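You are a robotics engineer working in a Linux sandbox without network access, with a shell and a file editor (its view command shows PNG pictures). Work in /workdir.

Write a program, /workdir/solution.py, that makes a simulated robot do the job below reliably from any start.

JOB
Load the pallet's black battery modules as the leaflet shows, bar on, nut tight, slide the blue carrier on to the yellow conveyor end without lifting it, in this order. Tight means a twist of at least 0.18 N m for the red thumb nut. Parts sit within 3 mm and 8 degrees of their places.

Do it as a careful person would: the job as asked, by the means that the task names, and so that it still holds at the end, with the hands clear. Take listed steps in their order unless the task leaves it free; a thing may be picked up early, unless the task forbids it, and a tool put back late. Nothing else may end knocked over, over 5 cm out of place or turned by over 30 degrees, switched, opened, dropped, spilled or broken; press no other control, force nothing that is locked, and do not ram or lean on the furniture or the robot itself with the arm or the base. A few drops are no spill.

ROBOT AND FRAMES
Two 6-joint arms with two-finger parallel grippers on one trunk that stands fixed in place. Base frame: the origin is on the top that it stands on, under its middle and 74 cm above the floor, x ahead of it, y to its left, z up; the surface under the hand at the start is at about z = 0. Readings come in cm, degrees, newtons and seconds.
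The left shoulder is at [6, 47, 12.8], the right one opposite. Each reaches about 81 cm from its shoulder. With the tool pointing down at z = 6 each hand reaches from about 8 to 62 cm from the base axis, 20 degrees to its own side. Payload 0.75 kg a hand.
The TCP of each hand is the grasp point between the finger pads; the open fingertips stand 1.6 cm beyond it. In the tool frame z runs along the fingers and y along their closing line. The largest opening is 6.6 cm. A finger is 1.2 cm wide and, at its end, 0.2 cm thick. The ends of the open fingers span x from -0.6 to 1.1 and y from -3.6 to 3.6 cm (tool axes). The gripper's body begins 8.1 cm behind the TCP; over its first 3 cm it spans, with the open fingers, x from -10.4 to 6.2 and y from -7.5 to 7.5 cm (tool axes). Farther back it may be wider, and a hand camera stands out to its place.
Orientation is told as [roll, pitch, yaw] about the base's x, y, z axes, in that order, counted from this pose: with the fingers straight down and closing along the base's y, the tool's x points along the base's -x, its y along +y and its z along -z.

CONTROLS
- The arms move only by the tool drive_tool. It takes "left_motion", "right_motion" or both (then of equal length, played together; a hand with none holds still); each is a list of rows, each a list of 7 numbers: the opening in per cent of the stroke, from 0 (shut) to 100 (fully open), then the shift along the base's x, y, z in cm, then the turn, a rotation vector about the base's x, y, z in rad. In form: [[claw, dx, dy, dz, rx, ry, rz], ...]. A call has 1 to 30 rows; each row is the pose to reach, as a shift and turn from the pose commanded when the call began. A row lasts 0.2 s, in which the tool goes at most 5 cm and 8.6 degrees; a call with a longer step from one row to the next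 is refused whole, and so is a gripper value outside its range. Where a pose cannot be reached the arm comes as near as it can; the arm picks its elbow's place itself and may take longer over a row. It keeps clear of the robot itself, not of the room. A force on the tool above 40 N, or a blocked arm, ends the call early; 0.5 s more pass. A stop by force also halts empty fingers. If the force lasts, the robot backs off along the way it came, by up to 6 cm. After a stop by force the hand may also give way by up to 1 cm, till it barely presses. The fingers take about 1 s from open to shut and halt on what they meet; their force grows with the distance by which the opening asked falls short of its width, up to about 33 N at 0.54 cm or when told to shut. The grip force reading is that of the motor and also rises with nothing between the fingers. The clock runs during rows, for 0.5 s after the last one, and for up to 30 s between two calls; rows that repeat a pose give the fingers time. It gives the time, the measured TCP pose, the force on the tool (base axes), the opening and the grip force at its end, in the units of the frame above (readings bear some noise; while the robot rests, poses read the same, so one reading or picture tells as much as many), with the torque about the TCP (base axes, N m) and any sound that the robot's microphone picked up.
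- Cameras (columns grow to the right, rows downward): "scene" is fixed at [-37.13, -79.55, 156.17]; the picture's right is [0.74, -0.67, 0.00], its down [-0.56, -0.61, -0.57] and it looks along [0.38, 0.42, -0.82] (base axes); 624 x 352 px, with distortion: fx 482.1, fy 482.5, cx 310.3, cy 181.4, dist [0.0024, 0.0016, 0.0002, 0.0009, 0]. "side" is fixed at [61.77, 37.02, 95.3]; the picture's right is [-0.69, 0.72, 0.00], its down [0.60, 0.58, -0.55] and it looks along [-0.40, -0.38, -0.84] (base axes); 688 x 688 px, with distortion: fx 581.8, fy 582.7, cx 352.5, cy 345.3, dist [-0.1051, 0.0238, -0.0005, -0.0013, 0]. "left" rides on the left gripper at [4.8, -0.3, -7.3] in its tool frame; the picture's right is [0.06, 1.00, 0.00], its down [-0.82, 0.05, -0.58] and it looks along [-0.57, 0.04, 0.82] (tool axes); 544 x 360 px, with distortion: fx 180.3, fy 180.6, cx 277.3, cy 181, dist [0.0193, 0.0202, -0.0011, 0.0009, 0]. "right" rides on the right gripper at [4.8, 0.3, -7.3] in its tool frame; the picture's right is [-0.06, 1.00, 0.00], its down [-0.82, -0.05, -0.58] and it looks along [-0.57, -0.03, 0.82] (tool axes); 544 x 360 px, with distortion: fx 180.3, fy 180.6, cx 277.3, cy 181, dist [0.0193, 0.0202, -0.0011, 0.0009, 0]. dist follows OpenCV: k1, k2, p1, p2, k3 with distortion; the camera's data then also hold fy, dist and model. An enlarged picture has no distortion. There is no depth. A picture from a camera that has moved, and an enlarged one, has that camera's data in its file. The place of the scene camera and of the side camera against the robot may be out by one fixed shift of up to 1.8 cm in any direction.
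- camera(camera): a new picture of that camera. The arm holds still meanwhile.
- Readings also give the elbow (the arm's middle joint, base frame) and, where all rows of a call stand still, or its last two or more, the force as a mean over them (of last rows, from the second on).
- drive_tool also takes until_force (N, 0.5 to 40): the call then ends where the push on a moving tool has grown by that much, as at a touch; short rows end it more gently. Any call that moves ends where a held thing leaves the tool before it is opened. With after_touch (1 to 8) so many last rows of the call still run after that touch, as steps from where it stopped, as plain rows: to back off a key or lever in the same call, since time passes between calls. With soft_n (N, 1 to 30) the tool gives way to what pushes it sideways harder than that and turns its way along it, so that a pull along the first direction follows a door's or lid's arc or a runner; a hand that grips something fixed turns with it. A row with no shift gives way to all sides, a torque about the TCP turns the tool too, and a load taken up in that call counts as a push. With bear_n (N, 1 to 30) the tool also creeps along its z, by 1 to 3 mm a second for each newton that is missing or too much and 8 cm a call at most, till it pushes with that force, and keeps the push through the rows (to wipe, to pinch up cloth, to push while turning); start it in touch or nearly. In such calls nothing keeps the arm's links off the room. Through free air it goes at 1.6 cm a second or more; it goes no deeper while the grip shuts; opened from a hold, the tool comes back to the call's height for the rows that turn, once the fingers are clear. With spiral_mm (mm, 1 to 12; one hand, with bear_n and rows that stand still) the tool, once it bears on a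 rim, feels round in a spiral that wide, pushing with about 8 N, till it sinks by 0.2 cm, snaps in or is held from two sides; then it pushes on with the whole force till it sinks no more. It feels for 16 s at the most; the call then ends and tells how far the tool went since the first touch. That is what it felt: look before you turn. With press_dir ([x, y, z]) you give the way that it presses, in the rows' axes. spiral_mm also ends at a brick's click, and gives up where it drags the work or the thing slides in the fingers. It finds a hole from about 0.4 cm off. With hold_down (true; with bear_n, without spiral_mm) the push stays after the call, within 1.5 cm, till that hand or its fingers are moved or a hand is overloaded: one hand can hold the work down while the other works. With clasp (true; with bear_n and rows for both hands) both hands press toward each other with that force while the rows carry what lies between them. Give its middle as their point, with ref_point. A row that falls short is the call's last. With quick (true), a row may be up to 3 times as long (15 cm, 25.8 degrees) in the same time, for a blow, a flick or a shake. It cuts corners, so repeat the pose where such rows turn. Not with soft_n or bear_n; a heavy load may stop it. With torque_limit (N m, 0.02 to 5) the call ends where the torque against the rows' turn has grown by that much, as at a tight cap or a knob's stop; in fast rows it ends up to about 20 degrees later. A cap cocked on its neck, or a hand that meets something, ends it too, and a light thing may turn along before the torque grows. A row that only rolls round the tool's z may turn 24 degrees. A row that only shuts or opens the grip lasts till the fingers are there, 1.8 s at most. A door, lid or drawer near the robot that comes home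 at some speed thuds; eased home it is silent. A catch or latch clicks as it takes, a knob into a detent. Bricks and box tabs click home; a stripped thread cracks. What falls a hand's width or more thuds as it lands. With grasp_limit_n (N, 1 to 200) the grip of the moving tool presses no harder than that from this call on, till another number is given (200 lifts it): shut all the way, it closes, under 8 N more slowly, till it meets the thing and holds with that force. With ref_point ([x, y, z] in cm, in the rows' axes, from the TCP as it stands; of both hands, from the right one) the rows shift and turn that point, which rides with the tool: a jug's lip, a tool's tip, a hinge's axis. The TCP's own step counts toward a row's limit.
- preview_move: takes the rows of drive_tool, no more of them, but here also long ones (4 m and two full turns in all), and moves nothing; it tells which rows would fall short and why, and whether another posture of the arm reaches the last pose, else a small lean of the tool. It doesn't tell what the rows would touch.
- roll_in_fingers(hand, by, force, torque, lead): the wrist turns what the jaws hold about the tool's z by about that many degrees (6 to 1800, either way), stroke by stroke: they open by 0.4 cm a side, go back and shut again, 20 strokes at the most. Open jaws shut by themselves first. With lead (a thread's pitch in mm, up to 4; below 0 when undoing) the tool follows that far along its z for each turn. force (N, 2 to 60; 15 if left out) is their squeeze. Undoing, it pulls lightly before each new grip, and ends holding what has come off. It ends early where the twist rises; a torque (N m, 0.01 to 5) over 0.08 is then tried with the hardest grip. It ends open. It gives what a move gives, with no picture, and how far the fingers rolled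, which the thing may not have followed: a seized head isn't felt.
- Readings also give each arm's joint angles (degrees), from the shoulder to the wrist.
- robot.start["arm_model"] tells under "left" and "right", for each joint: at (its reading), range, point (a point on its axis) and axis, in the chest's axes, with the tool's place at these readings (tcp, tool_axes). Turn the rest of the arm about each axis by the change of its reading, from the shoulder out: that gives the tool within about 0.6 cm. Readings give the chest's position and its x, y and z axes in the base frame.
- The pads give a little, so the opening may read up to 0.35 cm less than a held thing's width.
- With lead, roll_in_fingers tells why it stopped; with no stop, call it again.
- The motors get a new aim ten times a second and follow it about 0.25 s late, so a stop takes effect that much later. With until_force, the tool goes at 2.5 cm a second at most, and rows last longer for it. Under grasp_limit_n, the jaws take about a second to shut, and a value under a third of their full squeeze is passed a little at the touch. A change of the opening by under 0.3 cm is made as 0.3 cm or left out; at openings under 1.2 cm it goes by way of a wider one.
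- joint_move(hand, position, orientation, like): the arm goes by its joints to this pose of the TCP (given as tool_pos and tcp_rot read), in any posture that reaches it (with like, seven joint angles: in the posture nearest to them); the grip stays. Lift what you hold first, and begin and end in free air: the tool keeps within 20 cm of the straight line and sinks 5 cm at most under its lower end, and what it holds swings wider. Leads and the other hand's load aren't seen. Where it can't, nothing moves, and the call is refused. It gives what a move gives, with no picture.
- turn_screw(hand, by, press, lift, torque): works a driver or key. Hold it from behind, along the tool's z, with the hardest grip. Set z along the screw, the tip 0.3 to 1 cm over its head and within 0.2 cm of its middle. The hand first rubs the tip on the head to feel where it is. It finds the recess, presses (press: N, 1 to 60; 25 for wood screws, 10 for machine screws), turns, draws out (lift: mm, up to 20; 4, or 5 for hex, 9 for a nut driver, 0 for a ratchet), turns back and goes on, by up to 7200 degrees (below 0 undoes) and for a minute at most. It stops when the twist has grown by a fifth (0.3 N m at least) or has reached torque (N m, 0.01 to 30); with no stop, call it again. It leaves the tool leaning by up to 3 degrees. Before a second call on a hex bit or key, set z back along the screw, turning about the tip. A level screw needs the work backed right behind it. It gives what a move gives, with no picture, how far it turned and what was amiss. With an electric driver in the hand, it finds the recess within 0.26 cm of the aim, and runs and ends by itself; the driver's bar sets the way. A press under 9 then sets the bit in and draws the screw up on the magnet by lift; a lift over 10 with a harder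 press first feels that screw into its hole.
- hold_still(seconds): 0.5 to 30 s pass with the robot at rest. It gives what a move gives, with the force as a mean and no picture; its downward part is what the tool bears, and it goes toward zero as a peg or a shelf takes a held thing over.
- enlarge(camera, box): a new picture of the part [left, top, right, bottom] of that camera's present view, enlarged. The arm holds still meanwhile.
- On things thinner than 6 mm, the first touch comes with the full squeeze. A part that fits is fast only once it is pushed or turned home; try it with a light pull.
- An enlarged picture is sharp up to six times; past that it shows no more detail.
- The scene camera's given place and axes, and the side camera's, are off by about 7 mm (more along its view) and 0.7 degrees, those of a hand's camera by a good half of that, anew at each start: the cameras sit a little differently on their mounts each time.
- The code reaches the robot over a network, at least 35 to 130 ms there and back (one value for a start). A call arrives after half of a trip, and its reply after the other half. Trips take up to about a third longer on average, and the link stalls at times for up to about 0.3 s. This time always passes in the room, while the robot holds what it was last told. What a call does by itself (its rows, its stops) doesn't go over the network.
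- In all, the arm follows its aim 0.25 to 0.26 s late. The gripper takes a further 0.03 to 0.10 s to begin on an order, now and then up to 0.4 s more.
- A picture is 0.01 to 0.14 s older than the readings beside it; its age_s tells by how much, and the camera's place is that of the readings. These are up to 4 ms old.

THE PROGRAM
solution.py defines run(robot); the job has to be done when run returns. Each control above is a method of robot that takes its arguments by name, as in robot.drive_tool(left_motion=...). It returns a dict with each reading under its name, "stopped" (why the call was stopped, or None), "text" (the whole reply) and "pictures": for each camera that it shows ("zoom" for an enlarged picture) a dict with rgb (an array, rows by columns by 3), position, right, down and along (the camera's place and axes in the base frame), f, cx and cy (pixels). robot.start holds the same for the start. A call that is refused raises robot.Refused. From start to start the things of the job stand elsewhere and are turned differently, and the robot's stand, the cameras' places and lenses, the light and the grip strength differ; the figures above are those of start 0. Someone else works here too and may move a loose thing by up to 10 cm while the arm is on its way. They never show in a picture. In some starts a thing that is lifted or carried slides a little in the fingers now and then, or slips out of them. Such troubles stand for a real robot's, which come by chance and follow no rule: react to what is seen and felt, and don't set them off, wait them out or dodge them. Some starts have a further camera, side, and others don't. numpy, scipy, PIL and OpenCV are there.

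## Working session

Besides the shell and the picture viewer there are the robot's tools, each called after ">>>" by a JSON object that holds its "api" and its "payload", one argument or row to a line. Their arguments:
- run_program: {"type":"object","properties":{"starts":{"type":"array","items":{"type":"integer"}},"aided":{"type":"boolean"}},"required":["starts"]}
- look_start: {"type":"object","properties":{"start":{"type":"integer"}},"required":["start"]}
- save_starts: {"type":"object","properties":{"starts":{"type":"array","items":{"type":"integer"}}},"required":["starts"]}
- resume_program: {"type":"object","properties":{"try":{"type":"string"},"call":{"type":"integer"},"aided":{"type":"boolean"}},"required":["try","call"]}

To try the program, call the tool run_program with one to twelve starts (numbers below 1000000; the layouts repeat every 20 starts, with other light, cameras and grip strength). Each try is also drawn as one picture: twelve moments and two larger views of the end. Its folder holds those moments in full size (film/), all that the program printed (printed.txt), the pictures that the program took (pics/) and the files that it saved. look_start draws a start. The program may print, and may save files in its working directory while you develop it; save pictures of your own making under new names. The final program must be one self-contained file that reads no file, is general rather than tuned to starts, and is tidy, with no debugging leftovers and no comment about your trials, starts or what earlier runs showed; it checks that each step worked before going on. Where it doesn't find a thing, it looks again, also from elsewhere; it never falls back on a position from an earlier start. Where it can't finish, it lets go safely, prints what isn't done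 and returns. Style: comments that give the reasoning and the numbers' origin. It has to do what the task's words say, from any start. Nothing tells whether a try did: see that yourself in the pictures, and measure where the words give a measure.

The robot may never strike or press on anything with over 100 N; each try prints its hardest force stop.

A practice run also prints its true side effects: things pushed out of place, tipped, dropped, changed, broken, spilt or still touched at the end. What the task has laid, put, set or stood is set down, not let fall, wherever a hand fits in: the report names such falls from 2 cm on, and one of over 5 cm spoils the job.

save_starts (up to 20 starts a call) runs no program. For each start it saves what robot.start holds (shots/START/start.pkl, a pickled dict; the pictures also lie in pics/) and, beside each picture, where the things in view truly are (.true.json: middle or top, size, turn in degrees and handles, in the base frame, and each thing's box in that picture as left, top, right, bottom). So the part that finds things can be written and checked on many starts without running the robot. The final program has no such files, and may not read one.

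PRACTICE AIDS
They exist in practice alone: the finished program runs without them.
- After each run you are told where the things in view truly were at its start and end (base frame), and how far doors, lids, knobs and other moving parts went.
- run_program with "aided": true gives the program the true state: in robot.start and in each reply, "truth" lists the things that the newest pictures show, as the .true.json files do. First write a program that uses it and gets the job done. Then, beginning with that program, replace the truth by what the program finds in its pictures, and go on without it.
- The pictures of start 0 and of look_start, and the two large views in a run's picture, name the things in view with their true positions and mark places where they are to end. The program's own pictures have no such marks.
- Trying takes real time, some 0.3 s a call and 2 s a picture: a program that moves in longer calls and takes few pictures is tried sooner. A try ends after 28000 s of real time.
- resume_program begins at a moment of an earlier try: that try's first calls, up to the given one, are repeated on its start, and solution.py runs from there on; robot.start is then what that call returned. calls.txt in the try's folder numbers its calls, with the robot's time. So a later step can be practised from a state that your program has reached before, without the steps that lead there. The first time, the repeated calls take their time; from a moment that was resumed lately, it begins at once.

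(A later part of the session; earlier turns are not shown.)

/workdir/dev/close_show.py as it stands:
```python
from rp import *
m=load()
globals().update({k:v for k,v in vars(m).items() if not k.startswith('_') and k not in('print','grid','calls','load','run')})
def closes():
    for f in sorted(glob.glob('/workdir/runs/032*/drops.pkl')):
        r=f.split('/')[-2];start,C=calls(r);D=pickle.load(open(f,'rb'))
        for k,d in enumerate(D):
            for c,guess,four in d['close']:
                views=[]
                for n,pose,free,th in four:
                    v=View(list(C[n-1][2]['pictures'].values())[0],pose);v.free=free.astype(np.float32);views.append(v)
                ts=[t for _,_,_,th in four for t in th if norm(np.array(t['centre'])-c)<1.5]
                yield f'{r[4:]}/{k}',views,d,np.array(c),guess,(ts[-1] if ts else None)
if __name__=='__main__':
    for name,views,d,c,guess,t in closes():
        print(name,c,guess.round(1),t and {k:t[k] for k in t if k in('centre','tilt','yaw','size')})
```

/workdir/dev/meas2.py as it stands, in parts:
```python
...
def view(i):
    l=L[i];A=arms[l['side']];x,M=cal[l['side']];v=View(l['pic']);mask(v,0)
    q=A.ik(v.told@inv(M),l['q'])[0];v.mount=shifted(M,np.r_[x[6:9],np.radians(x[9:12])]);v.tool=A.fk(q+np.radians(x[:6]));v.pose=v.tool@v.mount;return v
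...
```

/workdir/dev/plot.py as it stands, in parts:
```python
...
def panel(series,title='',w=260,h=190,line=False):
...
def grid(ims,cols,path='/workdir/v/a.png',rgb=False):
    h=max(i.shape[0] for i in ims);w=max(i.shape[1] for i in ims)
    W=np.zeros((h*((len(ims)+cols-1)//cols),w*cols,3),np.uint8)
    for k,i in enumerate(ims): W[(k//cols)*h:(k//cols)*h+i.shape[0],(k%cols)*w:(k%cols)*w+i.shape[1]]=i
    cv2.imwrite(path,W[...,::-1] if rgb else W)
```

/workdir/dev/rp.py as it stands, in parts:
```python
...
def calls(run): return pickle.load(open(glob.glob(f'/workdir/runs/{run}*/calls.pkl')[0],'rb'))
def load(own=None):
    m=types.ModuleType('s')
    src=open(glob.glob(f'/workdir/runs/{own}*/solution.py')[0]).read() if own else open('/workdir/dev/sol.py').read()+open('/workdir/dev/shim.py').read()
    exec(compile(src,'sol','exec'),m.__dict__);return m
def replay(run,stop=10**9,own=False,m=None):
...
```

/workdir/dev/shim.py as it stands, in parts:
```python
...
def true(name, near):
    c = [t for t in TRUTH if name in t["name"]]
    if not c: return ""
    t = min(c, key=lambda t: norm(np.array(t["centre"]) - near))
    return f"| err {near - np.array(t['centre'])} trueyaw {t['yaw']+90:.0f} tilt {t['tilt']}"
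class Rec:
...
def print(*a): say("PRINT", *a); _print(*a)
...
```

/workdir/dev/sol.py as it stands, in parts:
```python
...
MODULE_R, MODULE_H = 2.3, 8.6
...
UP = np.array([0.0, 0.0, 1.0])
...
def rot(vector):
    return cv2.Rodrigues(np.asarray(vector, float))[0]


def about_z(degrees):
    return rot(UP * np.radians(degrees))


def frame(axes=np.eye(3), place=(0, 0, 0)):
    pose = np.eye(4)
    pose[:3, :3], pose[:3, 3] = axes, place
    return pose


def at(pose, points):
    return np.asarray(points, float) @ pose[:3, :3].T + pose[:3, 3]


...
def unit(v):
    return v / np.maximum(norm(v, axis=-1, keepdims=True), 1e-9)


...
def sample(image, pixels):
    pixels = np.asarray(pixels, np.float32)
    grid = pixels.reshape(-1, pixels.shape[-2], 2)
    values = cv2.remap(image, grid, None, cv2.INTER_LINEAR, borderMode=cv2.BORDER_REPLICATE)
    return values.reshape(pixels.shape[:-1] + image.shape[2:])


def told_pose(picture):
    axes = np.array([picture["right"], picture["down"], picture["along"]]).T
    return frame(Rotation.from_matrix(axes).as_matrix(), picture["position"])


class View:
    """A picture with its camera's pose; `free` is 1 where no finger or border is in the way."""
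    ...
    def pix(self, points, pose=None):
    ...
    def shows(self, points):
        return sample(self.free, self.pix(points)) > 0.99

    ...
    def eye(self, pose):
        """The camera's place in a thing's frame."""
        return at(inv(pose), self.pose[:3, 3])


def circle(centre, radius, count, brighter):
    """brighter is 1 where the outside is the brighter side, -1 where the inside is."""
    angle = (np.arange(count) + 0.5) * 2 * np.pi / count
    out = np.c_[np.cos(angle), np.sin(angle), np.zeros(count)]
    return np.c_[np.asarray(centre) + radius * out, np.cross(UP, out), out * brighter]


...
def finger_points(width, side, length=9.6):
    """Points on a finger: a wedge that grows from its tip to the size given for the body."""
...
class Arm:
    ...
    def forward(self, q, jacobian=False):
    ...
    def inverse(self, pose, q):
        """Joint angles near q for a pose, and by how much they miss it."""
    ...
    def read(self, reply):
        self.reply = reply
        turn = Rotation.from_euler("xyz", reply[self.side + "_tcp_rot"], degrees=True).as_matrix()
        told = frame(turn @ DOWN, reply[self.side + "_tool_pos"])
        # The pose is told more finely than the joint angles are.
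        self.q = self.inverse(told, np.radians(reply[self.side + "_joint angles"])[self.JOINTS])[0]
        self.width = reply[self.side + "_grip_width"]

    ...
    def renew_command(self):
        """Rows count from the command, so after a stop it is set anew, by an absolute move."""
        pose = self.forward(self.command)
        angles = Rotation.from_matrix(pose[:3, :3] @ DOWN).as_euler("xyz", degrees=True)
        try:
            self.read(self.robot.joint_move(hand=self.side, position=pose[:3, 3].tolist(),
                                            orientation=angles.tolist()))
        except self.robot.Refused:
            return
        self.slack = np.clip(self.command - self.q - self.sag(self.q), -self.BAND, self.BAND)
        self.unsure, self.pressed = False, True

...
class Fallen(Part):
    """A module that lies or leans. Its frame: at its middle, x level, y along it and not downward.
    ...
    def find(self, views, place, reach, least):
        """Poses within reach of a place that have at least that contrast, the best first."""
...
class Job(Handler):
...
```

```bash
cd /workdir && grep -v "^        \| note \| see_\| sight\| grip \| renew\| refine " runs/033_start123/log.txt | awk '/SLIP/{f=1} f' | grep -v " move .*t0.0 err\|move . t=.* 2[789]\.[0-9 ]*\] h" | cut -c1-190 | head -90
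```

```text
[ 59] SLIP at row 7 of 11
[ 59] PRINT The module: it slipped out of the fingers.
[ 61] move r t=94 to [25.99 -7.62 19.99] h41.8 t0.1 err [0.09 0.15 0.14] 0.1deg F[-1.  -1.2 -2.8] w6.6
[ 67] move r t=101 to [32.08 -7.87 31.08] h-0.0 t12.0 err [-0.05  0.15 -0.21] 0.2deg F[-3.4 -6.4 -5.2] w6.6
[ 73] find 5 views:
[ 79] move r t=123 to [ 45.33 -23.69  30.53] h90.0 t6.0 err [ 0.09 -0.09 -0.36] 0.5deg F[-6.5 -2.5 -4. ] w6.6
[ 84] find 5 views:
[ 84] stand_up None
[ 84] lay_on_bench None
[ 94] find 5 views:
[ 97] move r t=157 to [34.71 -8.98 31.08] h-0.0 t12.0 err [ 0.07 -0.06 -0.29] 0.3deg F[0.6 1.2 2.3] w6.6
[ 99] move r t=160 to [ 51.75 -36.57  32.37] h90.0 t24.0 err [ 0.19 -0.07 -0.51] 0.4deg F[-6.9 -0.6 -3.8] w6.6
[104] find 5 views:
[111] SLIP at row 7 of 13
[111] PRINT The module: it slipped out of the fingers.
[113] move l t=186 to [18.75  9.3  19.99] h-52.1 t0.1 err [ 0.09 -0.16 -0.06] 0.5deg F[-0.4  2.9 -2.6] w6.6
[126] find 5 views:
[130] move r t=216 to [11.87 -0.55 32.37] h-0.0 t24.0 err [-0.13  0.04 -0.21] 0.5deg F[ 0.2 -6.4 -4.5] w6.6
[137] find 5 views:
[137] stand_up None
[137] lay_on_bench None
[148] find 5 views:
[150] brass 0.14
[152] stand_up None
[152] lay_on_bench None
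[157] STOPPED drive_tool stopped in row 6 (left hand): the held thing left the tool; the commanded pose is now the measured one
[158] SLIP at row 11 of 15
[158] PRINT The module: it slipped out of the fingers.
[160] move l t=266 to [31.06 22.22 19.99] h-82.6 t0.4 err [ 0.05 -0.01 -0.07] 0.1deg F[ 0.1 -1.4 -2.6] w6.58
[171] find 5 views:
[181] find 5 views:
[183] brass 0.12
[185] stand_up None
[185] lay_on_bench None
[192] move l t=317 to [25.72  5.01 30.54] h-0.0 t6.0 err [ 0.01 -0.1  -0.32] 0.5deg F[-3.7  7.8 -5.1] w6.58
[195] find 5 views:
[200] move l t=333 to [14.14 -3.32 16.54] h-36.0 t0.3 err [ 0.11 -0.06 -0.28] 0.4deg F[-1.3  8.2 -3.7] w4.46
[202] PRINT The module: the hand was held up on its way.
[203] move l t=336 to [14.95 -3.98 16.47] h-34.6 t4.5 err [ 0.06 -0.12 -0.04] 0.2deg F[ 0.1  2.9 -4.4] w4.49
[205] move l t=338 to [14.15 -3.08 16.47] h-34.5 t0.4 err [-0.02  0.   -0.23] 0.1deg F[-1.3  6.8 -4.1] w4.49
[207] PRINT The module: the hand was held up on its way.
[208] move l t=341 to [15.16 -3.63 16.18] h-32.3 t10.2 err [-0.04 -0.04 -0.56] 0.6deg F[-0.1  0.  -4.3] w4.56
[210] move l t=343 to [14.1  -3.07 16.18] h-32.4 t7.6 err [ 0.07 -0.11 -0.12] 0.2deg F[-0.7  8.2 -4. ] w4.56
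[212] PRINT The module: the hand was held up on its way.
[213] move l t=346 to [14.67 -3.62 16.18] h-32.3 t9.8 err [-0.12 -0.07 -0.58] 0.9deg F[ 0.1 -0.2 -5. ] w4.56
[215] move l t=348 to [14.1  -3.07 16.18] h-32.4 t7.6 err [ 0.04 -0.02 -0.29] 0.1deg F[-1.   7.4 -3.5] w4.56
[217] PRINT The module: the hand was held up on its way.
[218] move l t=351 to [14.57 -3.95 16.18] h-31.9 t9.5 err [-0.11 -0.06 -0.54] 0.7deg F[ 0.6  1.1 -3.9] w4.56
[220] move l t=353 to [14.1  -3.07 16.18] h-32.0 t7.6 err [-0.05  0.17 -0.17] 0.7deg F[ 0.5  1.4 -4. ] w4.56
[222] PRINT The module: the hand was held up on its way.
[223] move l t=356 to [14.7  -3.73 16.18] h-31.3 t9.9 err [-0.05  0.07 -0.6 ] 0.9deg F[ 0.   0.3 -4. ] w4.56
[225] move l t=358 to [14.1  -3.07 16.18] h-31.4 t7.6 err [-0.07 -0.08 -0.14] 0.2deg F[-0.5  7.4 -2.8] w4.56
[227] move l t=360 to [14.1  -3.07  8.83] h-31.4 t7.6 err [ 0.12 -0.02 -0.08] 0.4deg F[ 0.1 -1.1  2. ] w4.49
[228] move l t=361 to [14.1  -3.07  6.98] h-31.4 t7.6 err [-0.19  0.01 -0.15] 0.3deg F[ 0.1 -2.4  0.2] w4.46
[229] move l t=362 to [14.1  -3.07  6.43] h-31.4 t7.6 err [-0.04  0.   -0.17] 0.4deg F[-0.1 -0.7  0.8] w4.46
[230] move l t=363 to [14.1  -3.07  5.83] h-31.4 t7.6 err [-0.01 -0.01  0.04] 0.3deg F[ 0.8 -0.8  6.4] w4.46
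[231] move l t=364 to [14.1  -3.08  5.87] h-31.3 t7.4 err [ 0.03 -0.02 -0.02] 0.2deg F[-0.4 -1.9  5.9] w4.46
[233] move l t=367 to [14.19 -3.07  9.84] h-31.4 t7.6 err [-0.01  0.24 -0.62] 0.9deg F[ 0.6  0.3 -1.7] w5.47
[235] move r t=374 to [13.   -0.41 32.37] h0.1 t24.0 err [ 0.11  0.24 -0.44] 1.1deg F[ 0.1 -7.1 -4.1] w6.6
[236] find_again 224/0.88 169/0.73 174/0.73 [26.93 -0.12  7.05] h0.1 t0.0| err [-0.57  0.08 -0.05] trueyaw 0 tilt 0
[238] PRINT The module: it is no longer where it was.
[244] move r t=387 to [22.56 -3.15 30.53] h-0.0 t6.0 err [-0.05  0.12 -0.01] 0.5deg F[-2.3 -6.5 -4.6] w6.6
[250] find 5 views:
[260] find 5 views:
[262] brass 0.14
[264] stand_up None
[264] lay_on_bench None
[268] move r t=427 to [11.55 -1.52 32.37] h-0.0 t24.0 err [-0.02  0.19 -0.29] 0.7deg F[-0.5  5.1  1.4] w6.6
[275] find 5 views:
[277] brass 0.19
[279] stand_up None
[279] lay_on_bench None
[282] move r t=449 to [12.03 -0.64 32.37] h-0.0 t24.0 err [ 0.06  0.1  -0.13] 0.5deg F[ 0.5 -6.5 -4.9] w6.6
[289] find 5 views:
[289] stand_up None
[289] lay_on_bench None
[295] move l t=475 to [14.19  2.68 16.51] h-35.9 t0.2 err [ 0.04  0.03 -0.15] 0.4deg F[-0.2  5.3 -3.6] w4.49
[297] move l t=477 to [14.23  2.88  9.11] h-34.9 t0.2 err [-0.03 -0.15 -0.13] 0.1deg F[ 0.2 -0.7  0.4] w4.49
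[298] move l t=478 to [14.23  2.88  7.26] h-34.9 t0.2 err [ 0.05 -0.02  0.48] 0.4deg F[ 0.8 -1.6 14.8] w4.49
[299] move l t=479 to [14.28  2.86  7.74] h-34.9 t0.5 err [0. 0. 0.] 0.0deg F[-0.7 -0.4  8.3] w4.49
[301] move l t=482 to [14.36  2.9  11.63] h-34.9 t0.5 err [ 0.02  0.14 -0.49] 0.6deg F[ 0.4  0.3 -3.2] w5.47
[304] PRINT The module: it is no longer where it was.
[304] PRINT Stopped: the module couldn't be brought to its place. Not done: loading the modules, putting the bar on, tightening the nut, sliding the carrier.
```

```bash
cd /workdir && for r in 120 119; do echo == $r; grep -A1 "SLIP\|PRINT\|stand_up\|lay_on\|brass\|\] find [0-9]" runs/033_start$r/log.txt | grep -v "^--\| move \| grip \|note \|refine\|STOPPED" | cut -c1-110 | awk '{if($0~/\] find/){printf "%s",$0; getline n; if(n~/^        /) print " " substr(n,9); else print "\n" n} else print}' | head -110; done
```

```text
== 120
[ 32] PRINT Calibrated on 10 pictures, with a misfit of 0.8 sigma.
[ 32] get_ready [ 27.56 -10.35   7.05] h-0.3 t0.0| err [ 0.06 -0.15 -0.05] trueyaw 0 tilt 0
[ 98] SLIP at row 7 of 12
[ 98] PRINT The module: it slipped out of the fingers.
[127] SLIP at row 9 of 11
[127] PRINT The module: it slipped out of the fingers.
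[142] find 5 views: [36.35 15.16  6.11] h124.8 t63.8
[152] find 5 views: [36.2  16.33  6.34] h177.8 t0.4
[154] brass 0.06
[156] brass 0.59
[163] stand_up [35.94 14.42 13.43] h-92.3 t1.0
[173] find 5 views: [35.76 13.71  7.46] h179.0 t18.6
[173] stand_up None
[173] lay_on_bench None
[183] find 5 views: [53.17 11.68  5.75] h-5.3 t34.4
[183] stand_up None
[183] lay_on_bench None
[194] find 5 views:
[219] SLIP at row 10 of 16
[219] PRINT The module: it slipped out of the fingers.
[234] find 5 views: [36.23 14.95  6.26] h171.0 t38.2
[244] find 5 views: [35.94 13.6   7.48] h-177.9 t18.3
[244] stand_up None
[244] lay_on_bench None
[277] SLIP at row 14 of 16
[277] PRINT The module: it slipped out of the fingers.
[292] find 5 views: [13.68  8.46  3.12] h59.4 t3.1
[302] find 5 views: [13.72  8.41  2.52] h59.0 t3.3
[304] brass 0.24
[306] stand_up None
[306] lay_on_bench None
[316] find 5 views: [35.89 13.62  7.54] h-179.3 t20.5
[316] stand_up None
[316] lay_on_bench None
[330] PRINT The module: it is no longer where it was.
[342] find 5 views: [13.67  8.5   3.04] h58.7 t1.0
[352] find 5 views: [13.78  8.39  2.61] h58.4 t7.3
[354] brass 0.23
[356] stand_up None
[356] lay_on_bench None
[366] find 5 views: [35.91 13.6   7.53] h-179.3 t20.1
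[366] stand_up None
[366] lay_on_bench None
[374] SLIP at row 8 of 11
[374] PRINT The module: it slipped out of the fingers.
[388] find 5 views: [13.67  8.64  1.15] h71.0 t32.0
[398] find 5 views: [13.79  8.4   2.61] h58.6 t7.0
[400] brass 0.23
[402] stand_up None
[402] lay_on_bench None
[430] find 5 views: [35.92 13.68  7.66] h-179.6 t19.1
[440] find 5 views: [35.92 13.61  7.49] h-178.5 t18.7
[440] stand_up None
[440] lay_on_bench None
[450] find 5 views: [52.89 11.82  6.29] h-3.7 t33.2
[450] stand_up None
[450] lay_on_bench None
[460] find 5 views: [13.75  8.39  2.53] h59.0 t7.5
[462] brass 0.22
[464] stand_up None
[464] lay_on_bench None
[476] find 5 views: [13.68  8.44  3.04] h61.6 t9.5
[486] find 5 views: [13.77  8.4   2.62] h58.4 t6.3
[488] brass 0.23
[490] stand_up None
[490] lay_on_bench None
[500] find 5 views: [35.95 13.61  7.45] h-178.3 t18.5
[500] stand_up None
[500] lay_on_bench None
[512] find 5 views: [13.64  8.5   3.09] h59.1 t2.7
[522] find 5 views: [13.75  8.4   2.57] h58.3 t6.5
[524] brass 0.23
[526] stand_up None
[526] lay_on_bench None
[536] find 5 views: [35.91 13.62  7.58] h-178.2 t18.7
[536] stand_up None
[536] lay_on_bench None
[548] find 5 views: [13.64  8.8   0.65] h68.9 t28.1
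[558] find 5 views: [13.79  8.37  2.61] h58.4 t7.0
[560] brass 0.22
[562] stand_up None
[562] lay_on_bench None
[573] find 5 views:
[592] find 5 views:
        [35.92 13.72  7.31] h-178.3 t14.8
[602] find 5 views: [35.93 13.61  7.53] h-178.7 t19.0
[602] stand_up None
[602] lay_on_bench None
[612] find 5 views:
[622] find 5 views:
        [53.16 11.62  5.77] h-6.7 t32.8
[622] stand_up None
[622] lay_on_bench None
[640] find 5 views: [35.84 13.74  7.99] h178.8 t32.7
[650] find 5 views: [35.91 13.61  7.53] h-178.1 t19.3
[650] stand_up None
[650] lay_on_bench None
[660] find 5 views:
[678] find 5 views:
        [35.93 13.67  7.38] h-178.1 t16.7
[688] find 5 views: [35.92 13.6   7.52] h-178.7 t18.6
[688] stand_up None
[688] lay_on_bench None
[698] find 5 views:
[715] find 5 views:
        [ 43.07 -43.73   0.83] h12.8 t16.3
[725] find 5 views:
[735] find 5 views:
[745] find 5 views:
[763] find 5 views:
== 119
[ 33] PRINT Calibrated on 10 pictures, with a misfit of 0.7 sigma.
[ 33] get_ready [33.38 -5.17  7.05] h-0.1 t0.0| err [ 0.88  0.03 -0.05] trueyaw 0 tilt 0
[ 59] SLIP at row 7 of 13
[ 59] PRINT The module: it slipped out of the fingers.
[ 73] find 5 views: [46.44 -8.46  2.38] h88.2 t56.8
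[ 84] find 5 views:
[ 94] find 5 views:
[104] find 5 views:
[112] SLIP at row 13 of 15
[112] PRINT The module: it slipped out of the fingers.
[127] find 5 views: [10.08 -5.72  2.61] h111.6 t3.5
[138] find 5 views: [10.01 -5.72  2.8 ] h115.4 t12.7
[138] stand_up None
[142] PRINT The module: the hand was held up on its way.
[156] find 5 views:
[162] SLIP at row 11 of 14
[162] PRINT The module: it slipped out of the fingers.
[177] find 5 views: [18.06  2.27  2.55] h91.7 t3.3
[187] find 5 views: [17.96  2.32  2.64] h-87.3 t5.4
[191] brass 0.26
[191] stand_up None
[191] lay_on_bench None
[201] find 5 views: [20.75 20.3   2.74] h29.6 t0.4
[203] brass 0.28
[205] brass 0.01
[212] stand_up [24.34 14.08 11.69] h-60.8 t0.4
[222] find 5 views:
[228] SLIP at row 7 of 10
[228] PRINT The module: it slipped out of the fingers.
[243] find 5 views: [17.96  2.26  2.62] h92.1 t0.4
[253] find 5 views: [17.98  2.29  2.59] h-86.5 t6.9
[257] brass 0.25
[257] stand_up None
[257] lay_on_bench None
[276] SLIP at row 7 of 13
[276] PRINT The module: it slipped out of the fingers.
[290] find 5 views: [ 16.21 -13.82   2.62] h-172.5 t18.7
[301] find 5 views: [ 16.18 -13.6    2.52] h-171.1 t0.7
[304] brass 0.25
[307] brass -0.07
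[314] stand_up [15.49 -9.02 11.4 ] h98.5 t0.9
[324] find 5 views:
[334] find 5 views:
[344] find 5 views:
[360] PRINT The module: it is no longer where it was.
[372] find 5 views: [17.99  2.33  2.69] h-87.2 t1.3
[382] find 5 views: [17.97  2.28  2.52] h-86.9 t5.7
[386] brass 0.25
[386] stand_up None
[396] lay_on_bench [15.06 -7.32  6.45] h-90.1 t1.1
[407] find 5 views: [15.05 -6.39  2.67] h0.2 t1.4
[409] brass 0.15
[412] brass 0.00
[420] stand_up [ 15.3  -12.97  11.6 ] h90.2 t0.6
[430] find 5 views:
[440] find 5 views:
[450] find 5 views:
[585] find 5 views:
[595] find 5 views:
[607] find 5 views:
[619] find 5 views: [ 47.71 -31.71   4.73] h47.4 t57.9
[630] find 5 views:
[640] find 5 views:
[651] find 5 views: [ 33.92 -23.2   10.84] h52.0 t42.9
[662] find 5 views: [ 39.71 -23.94   1.85] h2.0 t10.7
[662] stand_up None
[662] lay_on_bench None
[672] find 5 views:
[691] find 5 views:
        [38.44  9.13  2.81] h13.8 t65.2
[701] find 5 views:
[719] find 5 views:
        [38.34  9.06  2.62] h13.0 t65.2
[729] find 5 views:
[747] find 5 views:
        [67.17 -1.85  5.16] h44.4 t42.2
[758] find 5 views:
[769] find 5 views:
[779] find 5 views: [67.21 -5.81  2.71] h78.5 t41.4
[779] stand_up None
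[779] lay_on_bench None
[796] find 5 views: [ 38.4  -24.05   5.26] h-1.1 t3.3
[806] find 5 views:
[816] find 5 views:
[826] find 5 views:
[844] find 5 views:
        [36.51  8.82  1.98] h77.5 t16.6
[854] find 5 views:
[871] find 5 views:
        [36.44  8.84  1.94] h78.4 t15.6
[881] find 5 views:
[891] find 5 views:
[891] PRINT Stopped: no module is to be seen. Not done: loading the modules, putting the bar on, tightening th
```

```bash
cd /workdir && f(){ awk -v a=$2 -v b=$3 '/^\[/{n=substr($0,2,3)+0} n>=a&&n<=b' runs/033_start$1/log.txt | grep -v "refine 0.[34]" | cut -c1-170; echo; }; f 120 152 165; f 119 138 146; f 119 307 317; f 119 412 423; grep -h "refine 0.[5-9]" runs/033_start1*/log.txt | awk '{e=$0; sub(/.*err \[/,"",e); split(e,v,/[ \]]+/); i=(v[1]=="")?2:1; d=sqrt(v[i]^2+v[i+1]^2); if(d>4||$0!~/err/) print}' | cut -c1-70 | sort -k4 -r | head -30
```

```text
[152] refine 0.75 [36.2  16.33  6.34] h177.8 t0.4| err [ 0.2  -0.27  0.04] trueyaw 268 tilt 90
[152] refine 0.74 [36.19 16.33  6.38] h-1.6 t0.2| err [ 0.19 -0.27  0.08] trueyaw 268 tilt 90
[152] refine 0.53 [36.83 17.69  3.7 ] h24.8 t65.7| err [ 0.83  1.09 -2.6 ] trueyaw 268 tilt 90
[152] refine 0.68 [36.14 16.38  6.74] h0.2 t11.8| err [ 0.14 -0.22  0.44] trueyaw 268 tilt 90
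[152] refine 0.74 [36.17 16.33  6.37] h-1.6 t0.7| err [ 0.17 -0.27  0.07] trueyaw 268 tilt 90
[152] refine 0.74 [36.2  16.33  6.32] h178.2 t0.8| err [ 0.2  -0.27  0.02] trueyaw 268 tilt 90
[152] find 5 views:
        [36.2  16.33  6.34] h177.8 t0.4
[153] move l t=251 to [35.59 32.49 29.91] h-2.2 t0.0 err [ 0.1  -0.03 -0.37] 0.6deg F[-2.6  1.8 -3.4] w6.55
[154] brass 0.06
[155] move l t=254 to [21.28  1.02 32.5 ] h-2.2 t24.0 err [ 0.13 -0.11 -0.3 ] 0.6deg F[-0.6  8.  -4.8] w6.55
[156] brass 0.59
[157] move l t=258 to [36.24 17.33 10.5 ] h-92.2 t0.0 err [-0.04  0.04 -0.32] 0.7deg F[ 0.3 -1.3  1.9] w5.46
[158] move l t=261 to [36.24 17.33  6.5 ] h-92.2 t0.0 err [-0.04  0.05 -0.05] 0.4deg F[ 0.1 -0.7  2.5] w5.46
[159] grip l 3.7 -> 4.35 f6.2
[160] move l t=269 to [36.12 14.23  9.2 ] h-92.2 t0.0 err [-0.01  0.14 -0.05] 0.3deg F[-4.1  4.4 -2.1] w4.3
[161] move l t=270 to [36.11 14.36  9.15] h-92.1 t0.3 err [-0.04  0.   -0.3 ] 0.4deg F[-1.9  1.1 -1.1] w4.3
[162] grip l 5.5 -> 5.5 f0.1
[163] move l t=273 to [36.07 14.34 13.86] h-92.1 t0.6 err [-0.14  0.07 -0.43] 0.5deg F[ 0.5  0.9 -2.4] w5.5
[163] stand_up [35.94 14.42 13.43] h-92.3 t1.0
[164] move l t=277 to [35.93 14.55 29.91] h-0.0 t0.0 err [ 0.11 -0.07 -0.53] 0.6deg F[-4.4  5.1 -4.6] w6.59
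[165] note module 31/0.43 23/0.32 45/0.62 35/0.49 40/0.56 35/0.49 22/0.31 35/0.49
        [31.13 27.71 12.64] h3.0 t0.0| err [ 0.23 -0.09  0.04] trueyaw 3 tilt 0
        [40.3  27.38 12.62] h29.0 t0.0| err [ 0.3  -0.12  0.02] trueyaw 30 tilt 0

[138] refine 0.83 [10.02 -5.7   2.69] h112.6 t1.8| err [1.02 0.1  0.39] trueyaw 23 tilt 90
[138] refine 0.81 [10.12 -5.69  2.86] h-71.1 t18.9| err [1.12 0.11 0.56] trueyaw 23 tilt 90
[138] refine 0.67 [17.89  2.35  2.58] h-93.0 t12.1| err [0.99 0.15 0.28] trueyaw 0 tilt 90
[138] refine 0.83 [10.01 -5.72  2.8 ] h115.4 t12.7| err [1.01 0.08 0.5 ] trueyaw 23 tilt 90
[138] refine 0.52 [ 7.68 -6.35  1.74] h-120.1 t71.4| err [-1.32 -0.55 -0.56] trueyaw 23 tilt 90
[138] refine 0.64 [10.4  -6.04  4.43] h125.5 t41.4| err [ 1.4  -0.24  2.13] trueyaw 23 tilt 90
[138] find 5 views:
        [10.01 -5.72  2.8 ] h115.4 t12.7
        [17.89  2.35  2.58] h-93.0 t12.1
[138] stand_up None
[139] move r t=241 to [10.15 -5.65  7.01] h25.4 t12.0 err [ 0.05 -0.08 -0.29] 0.5deg F[-0.3  1.3  1.8] w5.5
[140] move r t=244 to [10.15 -5.65  3.01] h25.4 t12.0 err [-0.04  0.    0.01] 0.2deg F[0.5 1.1 1.5] w5.5
[141] grip r 3.7 -> 4.53 f26.9
[142] PRINT The module: the hand was held up on its way.
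[143] grip l 5.5 -> 5.45 f0.1
[144] move r t=254 to [14.12  1.7  19.99] h90.3 t9.2 err [-0.02  0.04 -1.22] 1.2deg F[ 0.1 -0.7 -4.2] w4.45
[145] renew_command r unsure False slack [ 0.05 -1.   -0.45  0.09  0.18 -0.02]
[146] move r t=258 to [ 25.01 -41.    27.  ] h-0.0 t0.0 err [-0.09 -0.04  0.05] 0.3deg F[ 0.8  0.7 -3.8] w4.45

[307] brass -0.07
[308] move r t=539 to [ 16.57 -16.07   6.5 ] h98.9 t0.0 err [-0.03 -0.02 -0.26] 0.8deg F[0.  0.4 1.5] w5.5
[309] move r t=542 to [ 16.57 -16.07   2.5 ] h98.9 t0.0 err [-0.   -0.18  0.06] 0.2deg F[0.7 0.7 1.2] w5.5
[310] grip r 3.7 -> 4.4 f7.1
[311] move r t=549 to [15.47 -9.06  6.7 ] h98.9 t0.0 err [0.09 0.1  0.26] 0.3deg F[ 0.1 -5.4  1.3] w4.2
[312] move r t=550 to [15.56 -8.95  6.96] h98.6 t0.2 err [-0.01  0.02 -0.  ] 0.0deg F[-1.  -5.4  4. ] w4.2
[313] grip r 5.5 -> 5.5 f0.0
[314] move r t=553 to [15.57 -8.95 11.71] h98.6 t0.5 err [-0.08 -0.07 -0.3 ] 0.4deg F[ 1.7 -0.2 -3.4] w5.5
[314] stand_up [15.49 -9.02 11.4 ] h98.5 t0.9
[315] move r t=558 to [15.59 -9.27 30.43] h-0.0 t0.0 err [ 0.07  0.1  -0.42] 0.6deg F[-1.3 -5.2 -4.9] w6.6
[316] note module 72/1.00 72/1.00 40/0.56 31/0.43 51/0.71 43/0.60 57/0.79 47/0.65
        [15.53 -7.86  8.36] h4.0 t0.0| err [ 1.13  0.04 -0.24] trueyaw 5 tilt 0
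[317] move r t=560 to [12.37 -1.72 33.02] h-0.0 t24.0 err [-0.01  0.07 -0.29] 0.4deg F[ 0.2 -7.8 -5.6] w6.6

[412] brass 0.00
[413] move l t=729 to [25.01 41.   27.  ] h-0.0 t0.0 err [-0.19  0.1  -0.11] 0.4deg F[ 2.1 -1.5  2.6] w6.58
[414] move r t=733 to [15.03 -3.29  6.5 ] h90.2 t0.0 err [-0.1 -0.  -0.3] 0.4deg F[-0.2  1.3  1.5] w5.5
[415] move r t=736 to [15.03 -3.29  2.5 ] h90.2 t0.0 err [ 0.02 -0.19 -0.08] 0.2deg F[-0.3  1.1  2.2] w5.5
[416] grip r 3.7 -> 4.35 f4.3
[417] move r t=742 to [ 15.08 -12.89   6.7 ] h90.2 t0.0 err [0.13 0.12 0.25] 0.6deg F[-0.4  4.4 -1.1] w4.08
[418] move r t=744 to [ 15.21 -12.78   6.95] h89.9 t0.4 err [ 0.03 -0.04 -0.03] 0.2deg F[ 0.   4.  -0.5] w4.05
[419] grip r 5.5 -> 5.45 f0.0
[420] move r t=746 to [ 15.29 -12.87  11.92] h90.0 t0.7 err [ 0.   -0.1  -0.31] 0.3deg F[-0.4  0.3 -2.9] w5.45
[420] stand_up [ 15.3  -12.97  11.6 ] h90.2 t0.6
[421] move r t=751 to [ 15.4  -13.22  30.43] h-0.0 t0.0 err [ 0.06  0.03 -0.3 ] 0.5deg F[-1.1 -5.2 -3.4] w6.55
[422] note module 72/1.00 72/1.00 40/0.56 34/0.47 48/0.67 39/0.54 33/0.46 26/0.36
        [ 15.41 -14.77   8.39] h-78.0 t0.0| err [ 1.11  0.03 -0.21] trueyaw -78 tilt 0
[423] move r t=754 to [14.12 -1.22 30.43] h-0.0 t0.0 err [ 0.13 -0.08 -0.2 ] 0.6deg F[-1.1 -8.4 -5.6] w6.55

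[779] refine 0.52 [67.21 -5.81  2.71] h78.5 t41.4| err [30.71  2.59 -6
[747] refine 0.51 [67.17 -1.85  5.16] h44.4 t42.2| err [30.67 -0.05 -4
[779] refine 0.50 [64.14 -1.95  6.33] h-5.5 t29.4| err [27.64 -0.15 -3
[747] refine 0.50 [62.97 -1.7   7.56] h128.0 t17.9| err [26.47  0.1  -
[183] refine 0.50 [53.66 11.36  4.45] h-16.8 t13.6| err [18.16 -2.64 -
[183] refine 0.52 [53.17 11.68  5.75] h-5.3 t34.4| err [17.67 -2.32 -1
[622] refine 0.52 [53.16 11.62  5.77] h-6.7 t32.8| err [17.46 -2.28 -1
[888] refine 0.51 [53.07 11.66  5.93] h-5.7 t32.9| err [17.37 -2.24 -1
[183] refine 0.50 [52.97 11.8   6.06] h-4.1 t35.2| err [17.47 -2.2  -1
[450] refine 0.50 [52.89 11.82  6.29] h-3.7 t33.2| err [17.19 -2.08 -1
[783] refine 0.51 [52.84 11.86  6.41] h-4.6 t33.0| err [17.14 -2.04 -1
[888] refine 0.50 [52.72 11.87  6.59] h-4.3 t32.1| err [17.02 -2.03 -0
[430] refine 0.52 [52.16  8.78  9.52] h31.7 t52.8| err [16.46 -5.12  2
[796] refine 0.51 [ 48.97 -31.59   1.6 ] h172.0 t20.6| err [ 12.47 -16
[796] refine 0.50 [ 48.51 -32.78   2.62] h47.0 t54.6| err [ 12.01 -17.
[796] refine 0.50 [ 47.95 -32.81   3.58] h50.7 t55.7| err [ 11.45 -17.
[619] refine 0.52 [ 47.71 -31.71   4.73] h47.4 t57.9| err [ 11.21 -16.
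[715] refine 0.50 [ 43.07 -43.73   0.83] h12.8 t16.3| err [ 11.57 -23.
[905] refine 0.51 [ 43.04 -43.58   0.56] h9.7 t6.8| err [ 11.54 -23.28
[275] refine 0.54 [ 4.9  -4.61  1.29] h-103.4 t53.9| err [-3.9   0.99 
[662] refine 0.51 [ 39.71 -23.94   1.85] h2.0 t10.7| err [ 3.21 -8.94 
[796] refine 0.50 [ 38.76 -44.21   3.41] h0.4 t3.5| err [20.66 -3.61 -
[796] refine 0.50 [ 38.66 -44.17   3.72] h-0.0 t3.0| err [20.56 -3.57 
[796] refine 0.52 [ 38.4  -24.05   5.26] h-1.1 t3.3| err [ 1.9  -9.05 
[ 84] refine 0.50 [ 32.97 -18.88   2.19] h0.8 t12.5| err [ 23.67 -15.0
```

```bash
cd /workdir/dev && cat > cs8.py <<'EOF'
from close_show import *
from plot import panel
F=Fallen()
def cover(views,known):
    for v in views:
        for top in known: v.cover(at(top,np.vstack([circle(UP*z,2.3,12,1)[:,:3] for z in(0,-8.6)])))
Y=np.arange(-4.4,4.41,.04)
def profile(view,pose):
    toward=unit(view.eye(pose)*[1,0,1])
    out=np.array([rot((0,a,0))@toward for a in np.linspace(-.9,.9,40)])
    pts=at(pose,MODULE_R*out[:,None]+Y[:,None]*[0,1,0])
    g=np.log(sample(view.grey,view.pix(pts))+5)
    k=5
    d=np.minimum(g[:,:-2*k],g[:,2*k:])-g[:,k:-k]
    return np.median(d,axis=0)
P=[]
for name,views,d,c,guess,t in closes():
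    cover(views,d['loose'])
    p=F.find(views,frame(place=guess),7,0.47)[0]
    P.append(panel([(Y[5:-5],np.clip(profile(v,p),-.05,1)) for v in views],name+f" {t['tilt']}",w=400,h=200,line=True))
grid(P,4)
EOF
OMP_NUM_THREADS=1 python3 cs8.py
```

```text
(no output)
```

View /workdir/v/a.png

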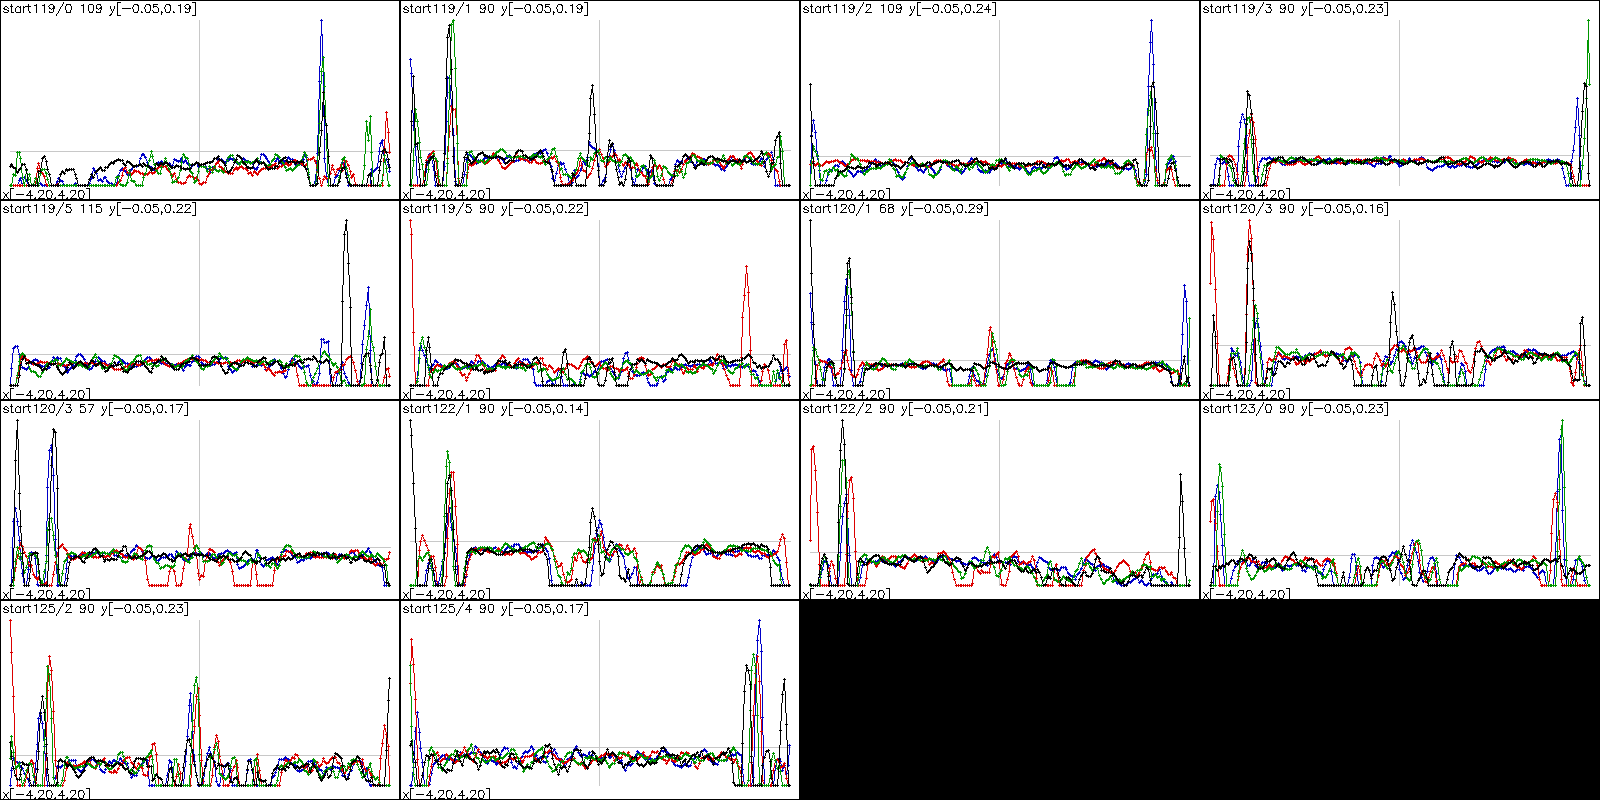

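```bash
cd /workdir/dev && cat > cs9.py <<'EOF'
from rp import *
import re,sys
def sets(run):
    m=load();m.Job.load_modules=lambda s:(_ for _ in()).throw(End)
    replay(run,m=m);job=m.JOB;start,C=calls(run);V={}
    for n,(name,k,rep) in enumerate(C,1):
        if isinstance(rep,str): continue
        if name in('drive_tool','joint_move'):
            for a in job.arms: a.read(rep)
        if name=='enlarge' and n>33:
            a=job.left if k['camera']=='left' else job.right;p=rep['pictures']['zoom']
            q=a.inverse(m.told_pose(p)@m.inv(a.told_mount),a.q)[0]
            V[n]=(p,a.forward(q+a.offset),a.mount)
    L=open(glob.glob(f'/workdir/runs/{run}*/log.txt')[0]).read().split('\n')
    for i,l in enumerate(L):
        if re.match(r'\[ *\d+\] find 5',l) and L[i+1].startswith('     '):
            n=int(l[1:4]);nxt=next(x for x in L[i+1:] if x.startswith('['))
            if not('stand_up' in nxt or 'brass' in ' '.join(L[i+1:i+8])): continue
            x=[float(t) for t in re.findall(r'-?\d+\.?\d*',L[i+1])]
            pose=m.frame(m.about_z(x[3])@m.rot((np.radians(x[4]),0,0)),x[:3])
            views=[]
            for k in [k for k in V if k<=n][-5:]:
                v=m.View(V[k][0],V[k][1]@V[k][2])
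                for s in(-1,1): v.cover(m.at(V[k][1],m.finger_points(6.6,s,7.2)))
                views.append(v)
            sc=[y for y in L[max(0,i-10):i] if 'refine' in y and L[i+1].strip()[:20] in y]
            yield m,n,pose,views,sc[0][13:] if sc else ''
def groove(m,views,pose):
    total=0
    for view in views:
        toward=m.unit(view.eye(pose)*[1,0,1])
        wall=np.array([m.rot((0,a,0))@toward*m.MODULE_R for a in np.linspace(-.9,.9,40)])
        pts=m.at(pose,wall[:,None]-np.arange(2.8,3.85,.04)[:,None]*[0,1,0])
        g=np.log(m.sample(view.grey,view.pix(pts))+5)
        d=(np.minimum(g[:,:-10],g[:,10:])-g[:,5:-5])*view.shows(pts)[:,5:-5]
        total+=max(np.median(d,axis=0).max(),0)
    return total
for run in sys.argv[1:]:
    for m,n,pose,views,sc in sets(run):
        print(run[-3:],n,[round(float(groove(m,views,p)),2) for p in(pose,pose@m.frame(m.about_z(180)))],sc[:85])
EOF
OMP_NUM_THREADS=1 python3 cs9.py 033_start120 033_start119 033_start123 | grep -v Calibrated
```

```text
120 152 [0.01, 0.54] 0.75 [36.2  16.33  6.34] h177.8 t0.4| err [ 0.2  -0.27  0.04] trueyaw 268 tilt 90
120 173 [0.0, 0.73] 0.71 [35.76 13.71  7.46] h179.0 t18.6| err [ 0.26 -0.29 -0.04] trueyaw 242 tilt 109
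120 183 [0.0, 0.0] 0.52 [53.17 11.68  5.75] h-5.3 t34.4| err [17.67 -2.32 -1.75] trueyaw 242 tilt 109
120 244 [0.0, 0.79] 0.67 [35.94 13.6   7.48] h-177.9 t18.3| err [ 0.24 -0.3  -0.02] trueyaw 244 tilt 109
120 302 [0.72, 0.0] 0.83 [13.72  8.41  2.52] h59.0 t3.3| err [0.12 0.01 0.22] trueyaw -30 tilt 90
120 316 [0.0, 0.82] 0.71 [35.89 13.62  7.54] h-179.3 t20.5| err [ 0.19 -0.28  0.04] trueyaw 245 tilt 109
120 352 [0.7, 0.0] 0.84 [13.78  8.39  2.61] h58.4 t7.3| err [ 0.18 -0.01  0.31] trueyaw -30 tilt 90
120 366 [0.0, 0.83] 0.71 [35.91 13.6   7.53] h-179.3 t20.1| err [ 0.21 -0.3   0.03] trueyaw 245 tilt 109
120 398 [0.68, 0.0] 0.83 [13.79  8.4   2.61] h58.6 t7.0| err [0.19 0.   0.31] trueyaw -30 tilt 90
120 440 [0.0, 0.77] 0.71 [35.92 13.61  7.49] h-178.5 t18.7| err [ 0.22 -0.29 -0.01] trueyaw 245 tilt 109
120 450 [0.0, 0.0] 0.50 [52.89 11.82  6.29] h-3.7 t33.2| err [17.19 -2.08 -1.21] trueyaw 245 tilt 109
120 460 [0.71, 0.0] 0.83 [13.75  8.39  2.53] h59.0 t7.5| err [ 0.15 -0.01  0.23] trueyaw -30 tilt 90
120 486 [0.69, 0.0] 0.83 [13.77  8.4   2.62] h58.4 t6.3| err [ 0.17 -0.    0.32] trueyaw -30 tilt 90
120 500 [0.0, 0.81] 0.72 [35.95 13.61  7.45] h-178.3 t18.5| err [ 0.25 -0.29 -0.05] trueyaw 245 tilt 109
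120 522 [0.7, 0.0] 0.83 [13.75  8.4   2.57] h58.3 t6.5| err [ 0.15 -0.    0.27] trueyaw -30 tilt 90
120 536 [0.0, 0.92] 0.72 [35.91 13.62  7.58] h-178.2 t18.7| err [ 0.21 -0.28  0.08] trueyaw 245 tilt 109
120 558 [0.64, 0.0] 0.83 [13.79  8.37  2.61] h58.4 t7.0| err [ 0.19 -0.03  0.31] trueyaw -30 tilt 90
120 602 [0.0, 0.77] 0.72 [35.93 13.61  7.53] h-178.7 t19.0| err [ 0.23 -0.29  0.03] trueyaw 245 tilt 109
120 622 [0.0, 0.0] 0.52 [53.16 11.62  5.77] h-6.7 t32.8| err [17.46 -2.28 -1.73] trueyaw 245 tilt 109
120 650 [0.0, 0.81] 0.71 [35.91 13.61  7.53] h-178.1 t19.3| err [ 0.21 -0.29  0.03] trueyaw 245 tilt 109
120 688 [0.0, 0.87] 0.72 [35.92 13.6   7.52] h-178.7 t18.6| err [ 0.22 -0.3   0.02] trueyaw 245 tilt 109
120 773 [0.0, 0.8] 0.71 [35.93 13.63  7.56] h-178.5 t19.2| err [ 0.23 -0.27  0.06] trueyaw 245 tilt 109
120 783 [0.0, 0.0] 0.51 [52.84 11.86  6.41] h-4.6 t33.0| err [17.14 -2.04 -1.09] trueyaw 245 tilt 109
120 868 [0.0, 0.85] 0.71 [35.91 13.62  7.51] h-178.5 t18.9| err [ 0.21 -0.28  0.01] trueyaw 245 tilt 109
120 888 [0.0, 0.0] 0.51 [53.07 11.66  5.93] h-5.7 t32.9| err [17.37 -2.24 -1.57] trueyaw 245 tilt 109
119 138 [0.25, 0.0] 0.83 [10.01 -5.72  2.8 ] h115.4 t12.7| err [1.01 0.08 0.5 ] trueyaw 23 tilt 90
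119 187 [0.0, 0.71] 0.76 [17.96  2.32  2.64] h-87.3 t5.4| err [1.06 0.02 0.34] trueyaw 2 tilt 90
119 201 [0.58, 0.0] 0.81 [20.75 20.3   2.74] h29.6 t0.4| err [ 0.85 -0.    0.44] trueyaw -61 tilt 90
119 253 [0.01, 0.79] 0.77 [17.98  2.29  2.59] h-86.5 t6.9| err [ 1.08 -0.01  0.29] trueyaw 2 tilt 90
119 301 [0.59, 0.0] 0.76 [ 16.18 -13.6    2.52] h-171.1 t0.7| err [0.98 0.1  0.22] trueyaw -81 tilt 90
119 382 [0.0, 0.75] 0.74 [17.97  2.28  2.52] h-86.9 t5.7| err [ 1.07 -0.02  0.22] trueyaw 2 tilt 90
119 407 [0.61, 0.0] 0.81 [15.05 -6.39  2.67] h0.2 t1.4| err [0.95 0.01 0.37] trueyaw -90 tilt 90
119 662 [0.01, 0.08] 0.51 [ 39.71 -23.94   1.85] h2.0 t10.7| err [ 3.21 -8.94 -7.85] trueyaw 0 tilt 0
119 779 [0.0, 0.0] 0.52 [67.21 -5.81  2.71] h78.5 t41.4| err [30.71  2.59 -6.99] trueyaw 1 tilt 0
123 84 [0.04, 0.17] 0.50 [ 32.97 -18.88   2.19] h0.8 t12.5| err [ 23.67 -15.08  -0.11] trueyaw 3 tilt 90
123 137 [0.0, 0.0] 0.80 [ 8.82 -3.75  2.33] h-89.4 t13.0| err [-0.48  0.05  0.03] trueyaw 3 tilt 90
123 148 [0.45, 0.0] 0.76 [ 9.68 22.34  2.42] h135.1 t7.0| err [-0.52 -0.06  0.12] trueyaw 225 tilt 90
123 181 [0.46, 0.0] 0.74 [ 9.67 22.33  2.32] h135.1 t3.2| err [-0.53 -0.07  0.02] trueyaw 225 tilt 90
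123 260 [0.37, 0.0] 0.76 [ 9.66 22.33  2.46] h135.1 t9.2| err [-0.54 -0.07  0.16] trueyaw 225 tilt 90
123 275 [0.51, 0.0] 0.64 [ 8.3  -5.51  2.33] h75.1 t2.0| err [-0.5   0.09  0.03] trueyaw -17 tilt 90
123 289 [0.01, 0.0] 0.61 [ 8.   -5.44  3.32] h-105.9 t26.4| err [-0.8   0.16  1.02] trueyaw -17 tilt 90
```

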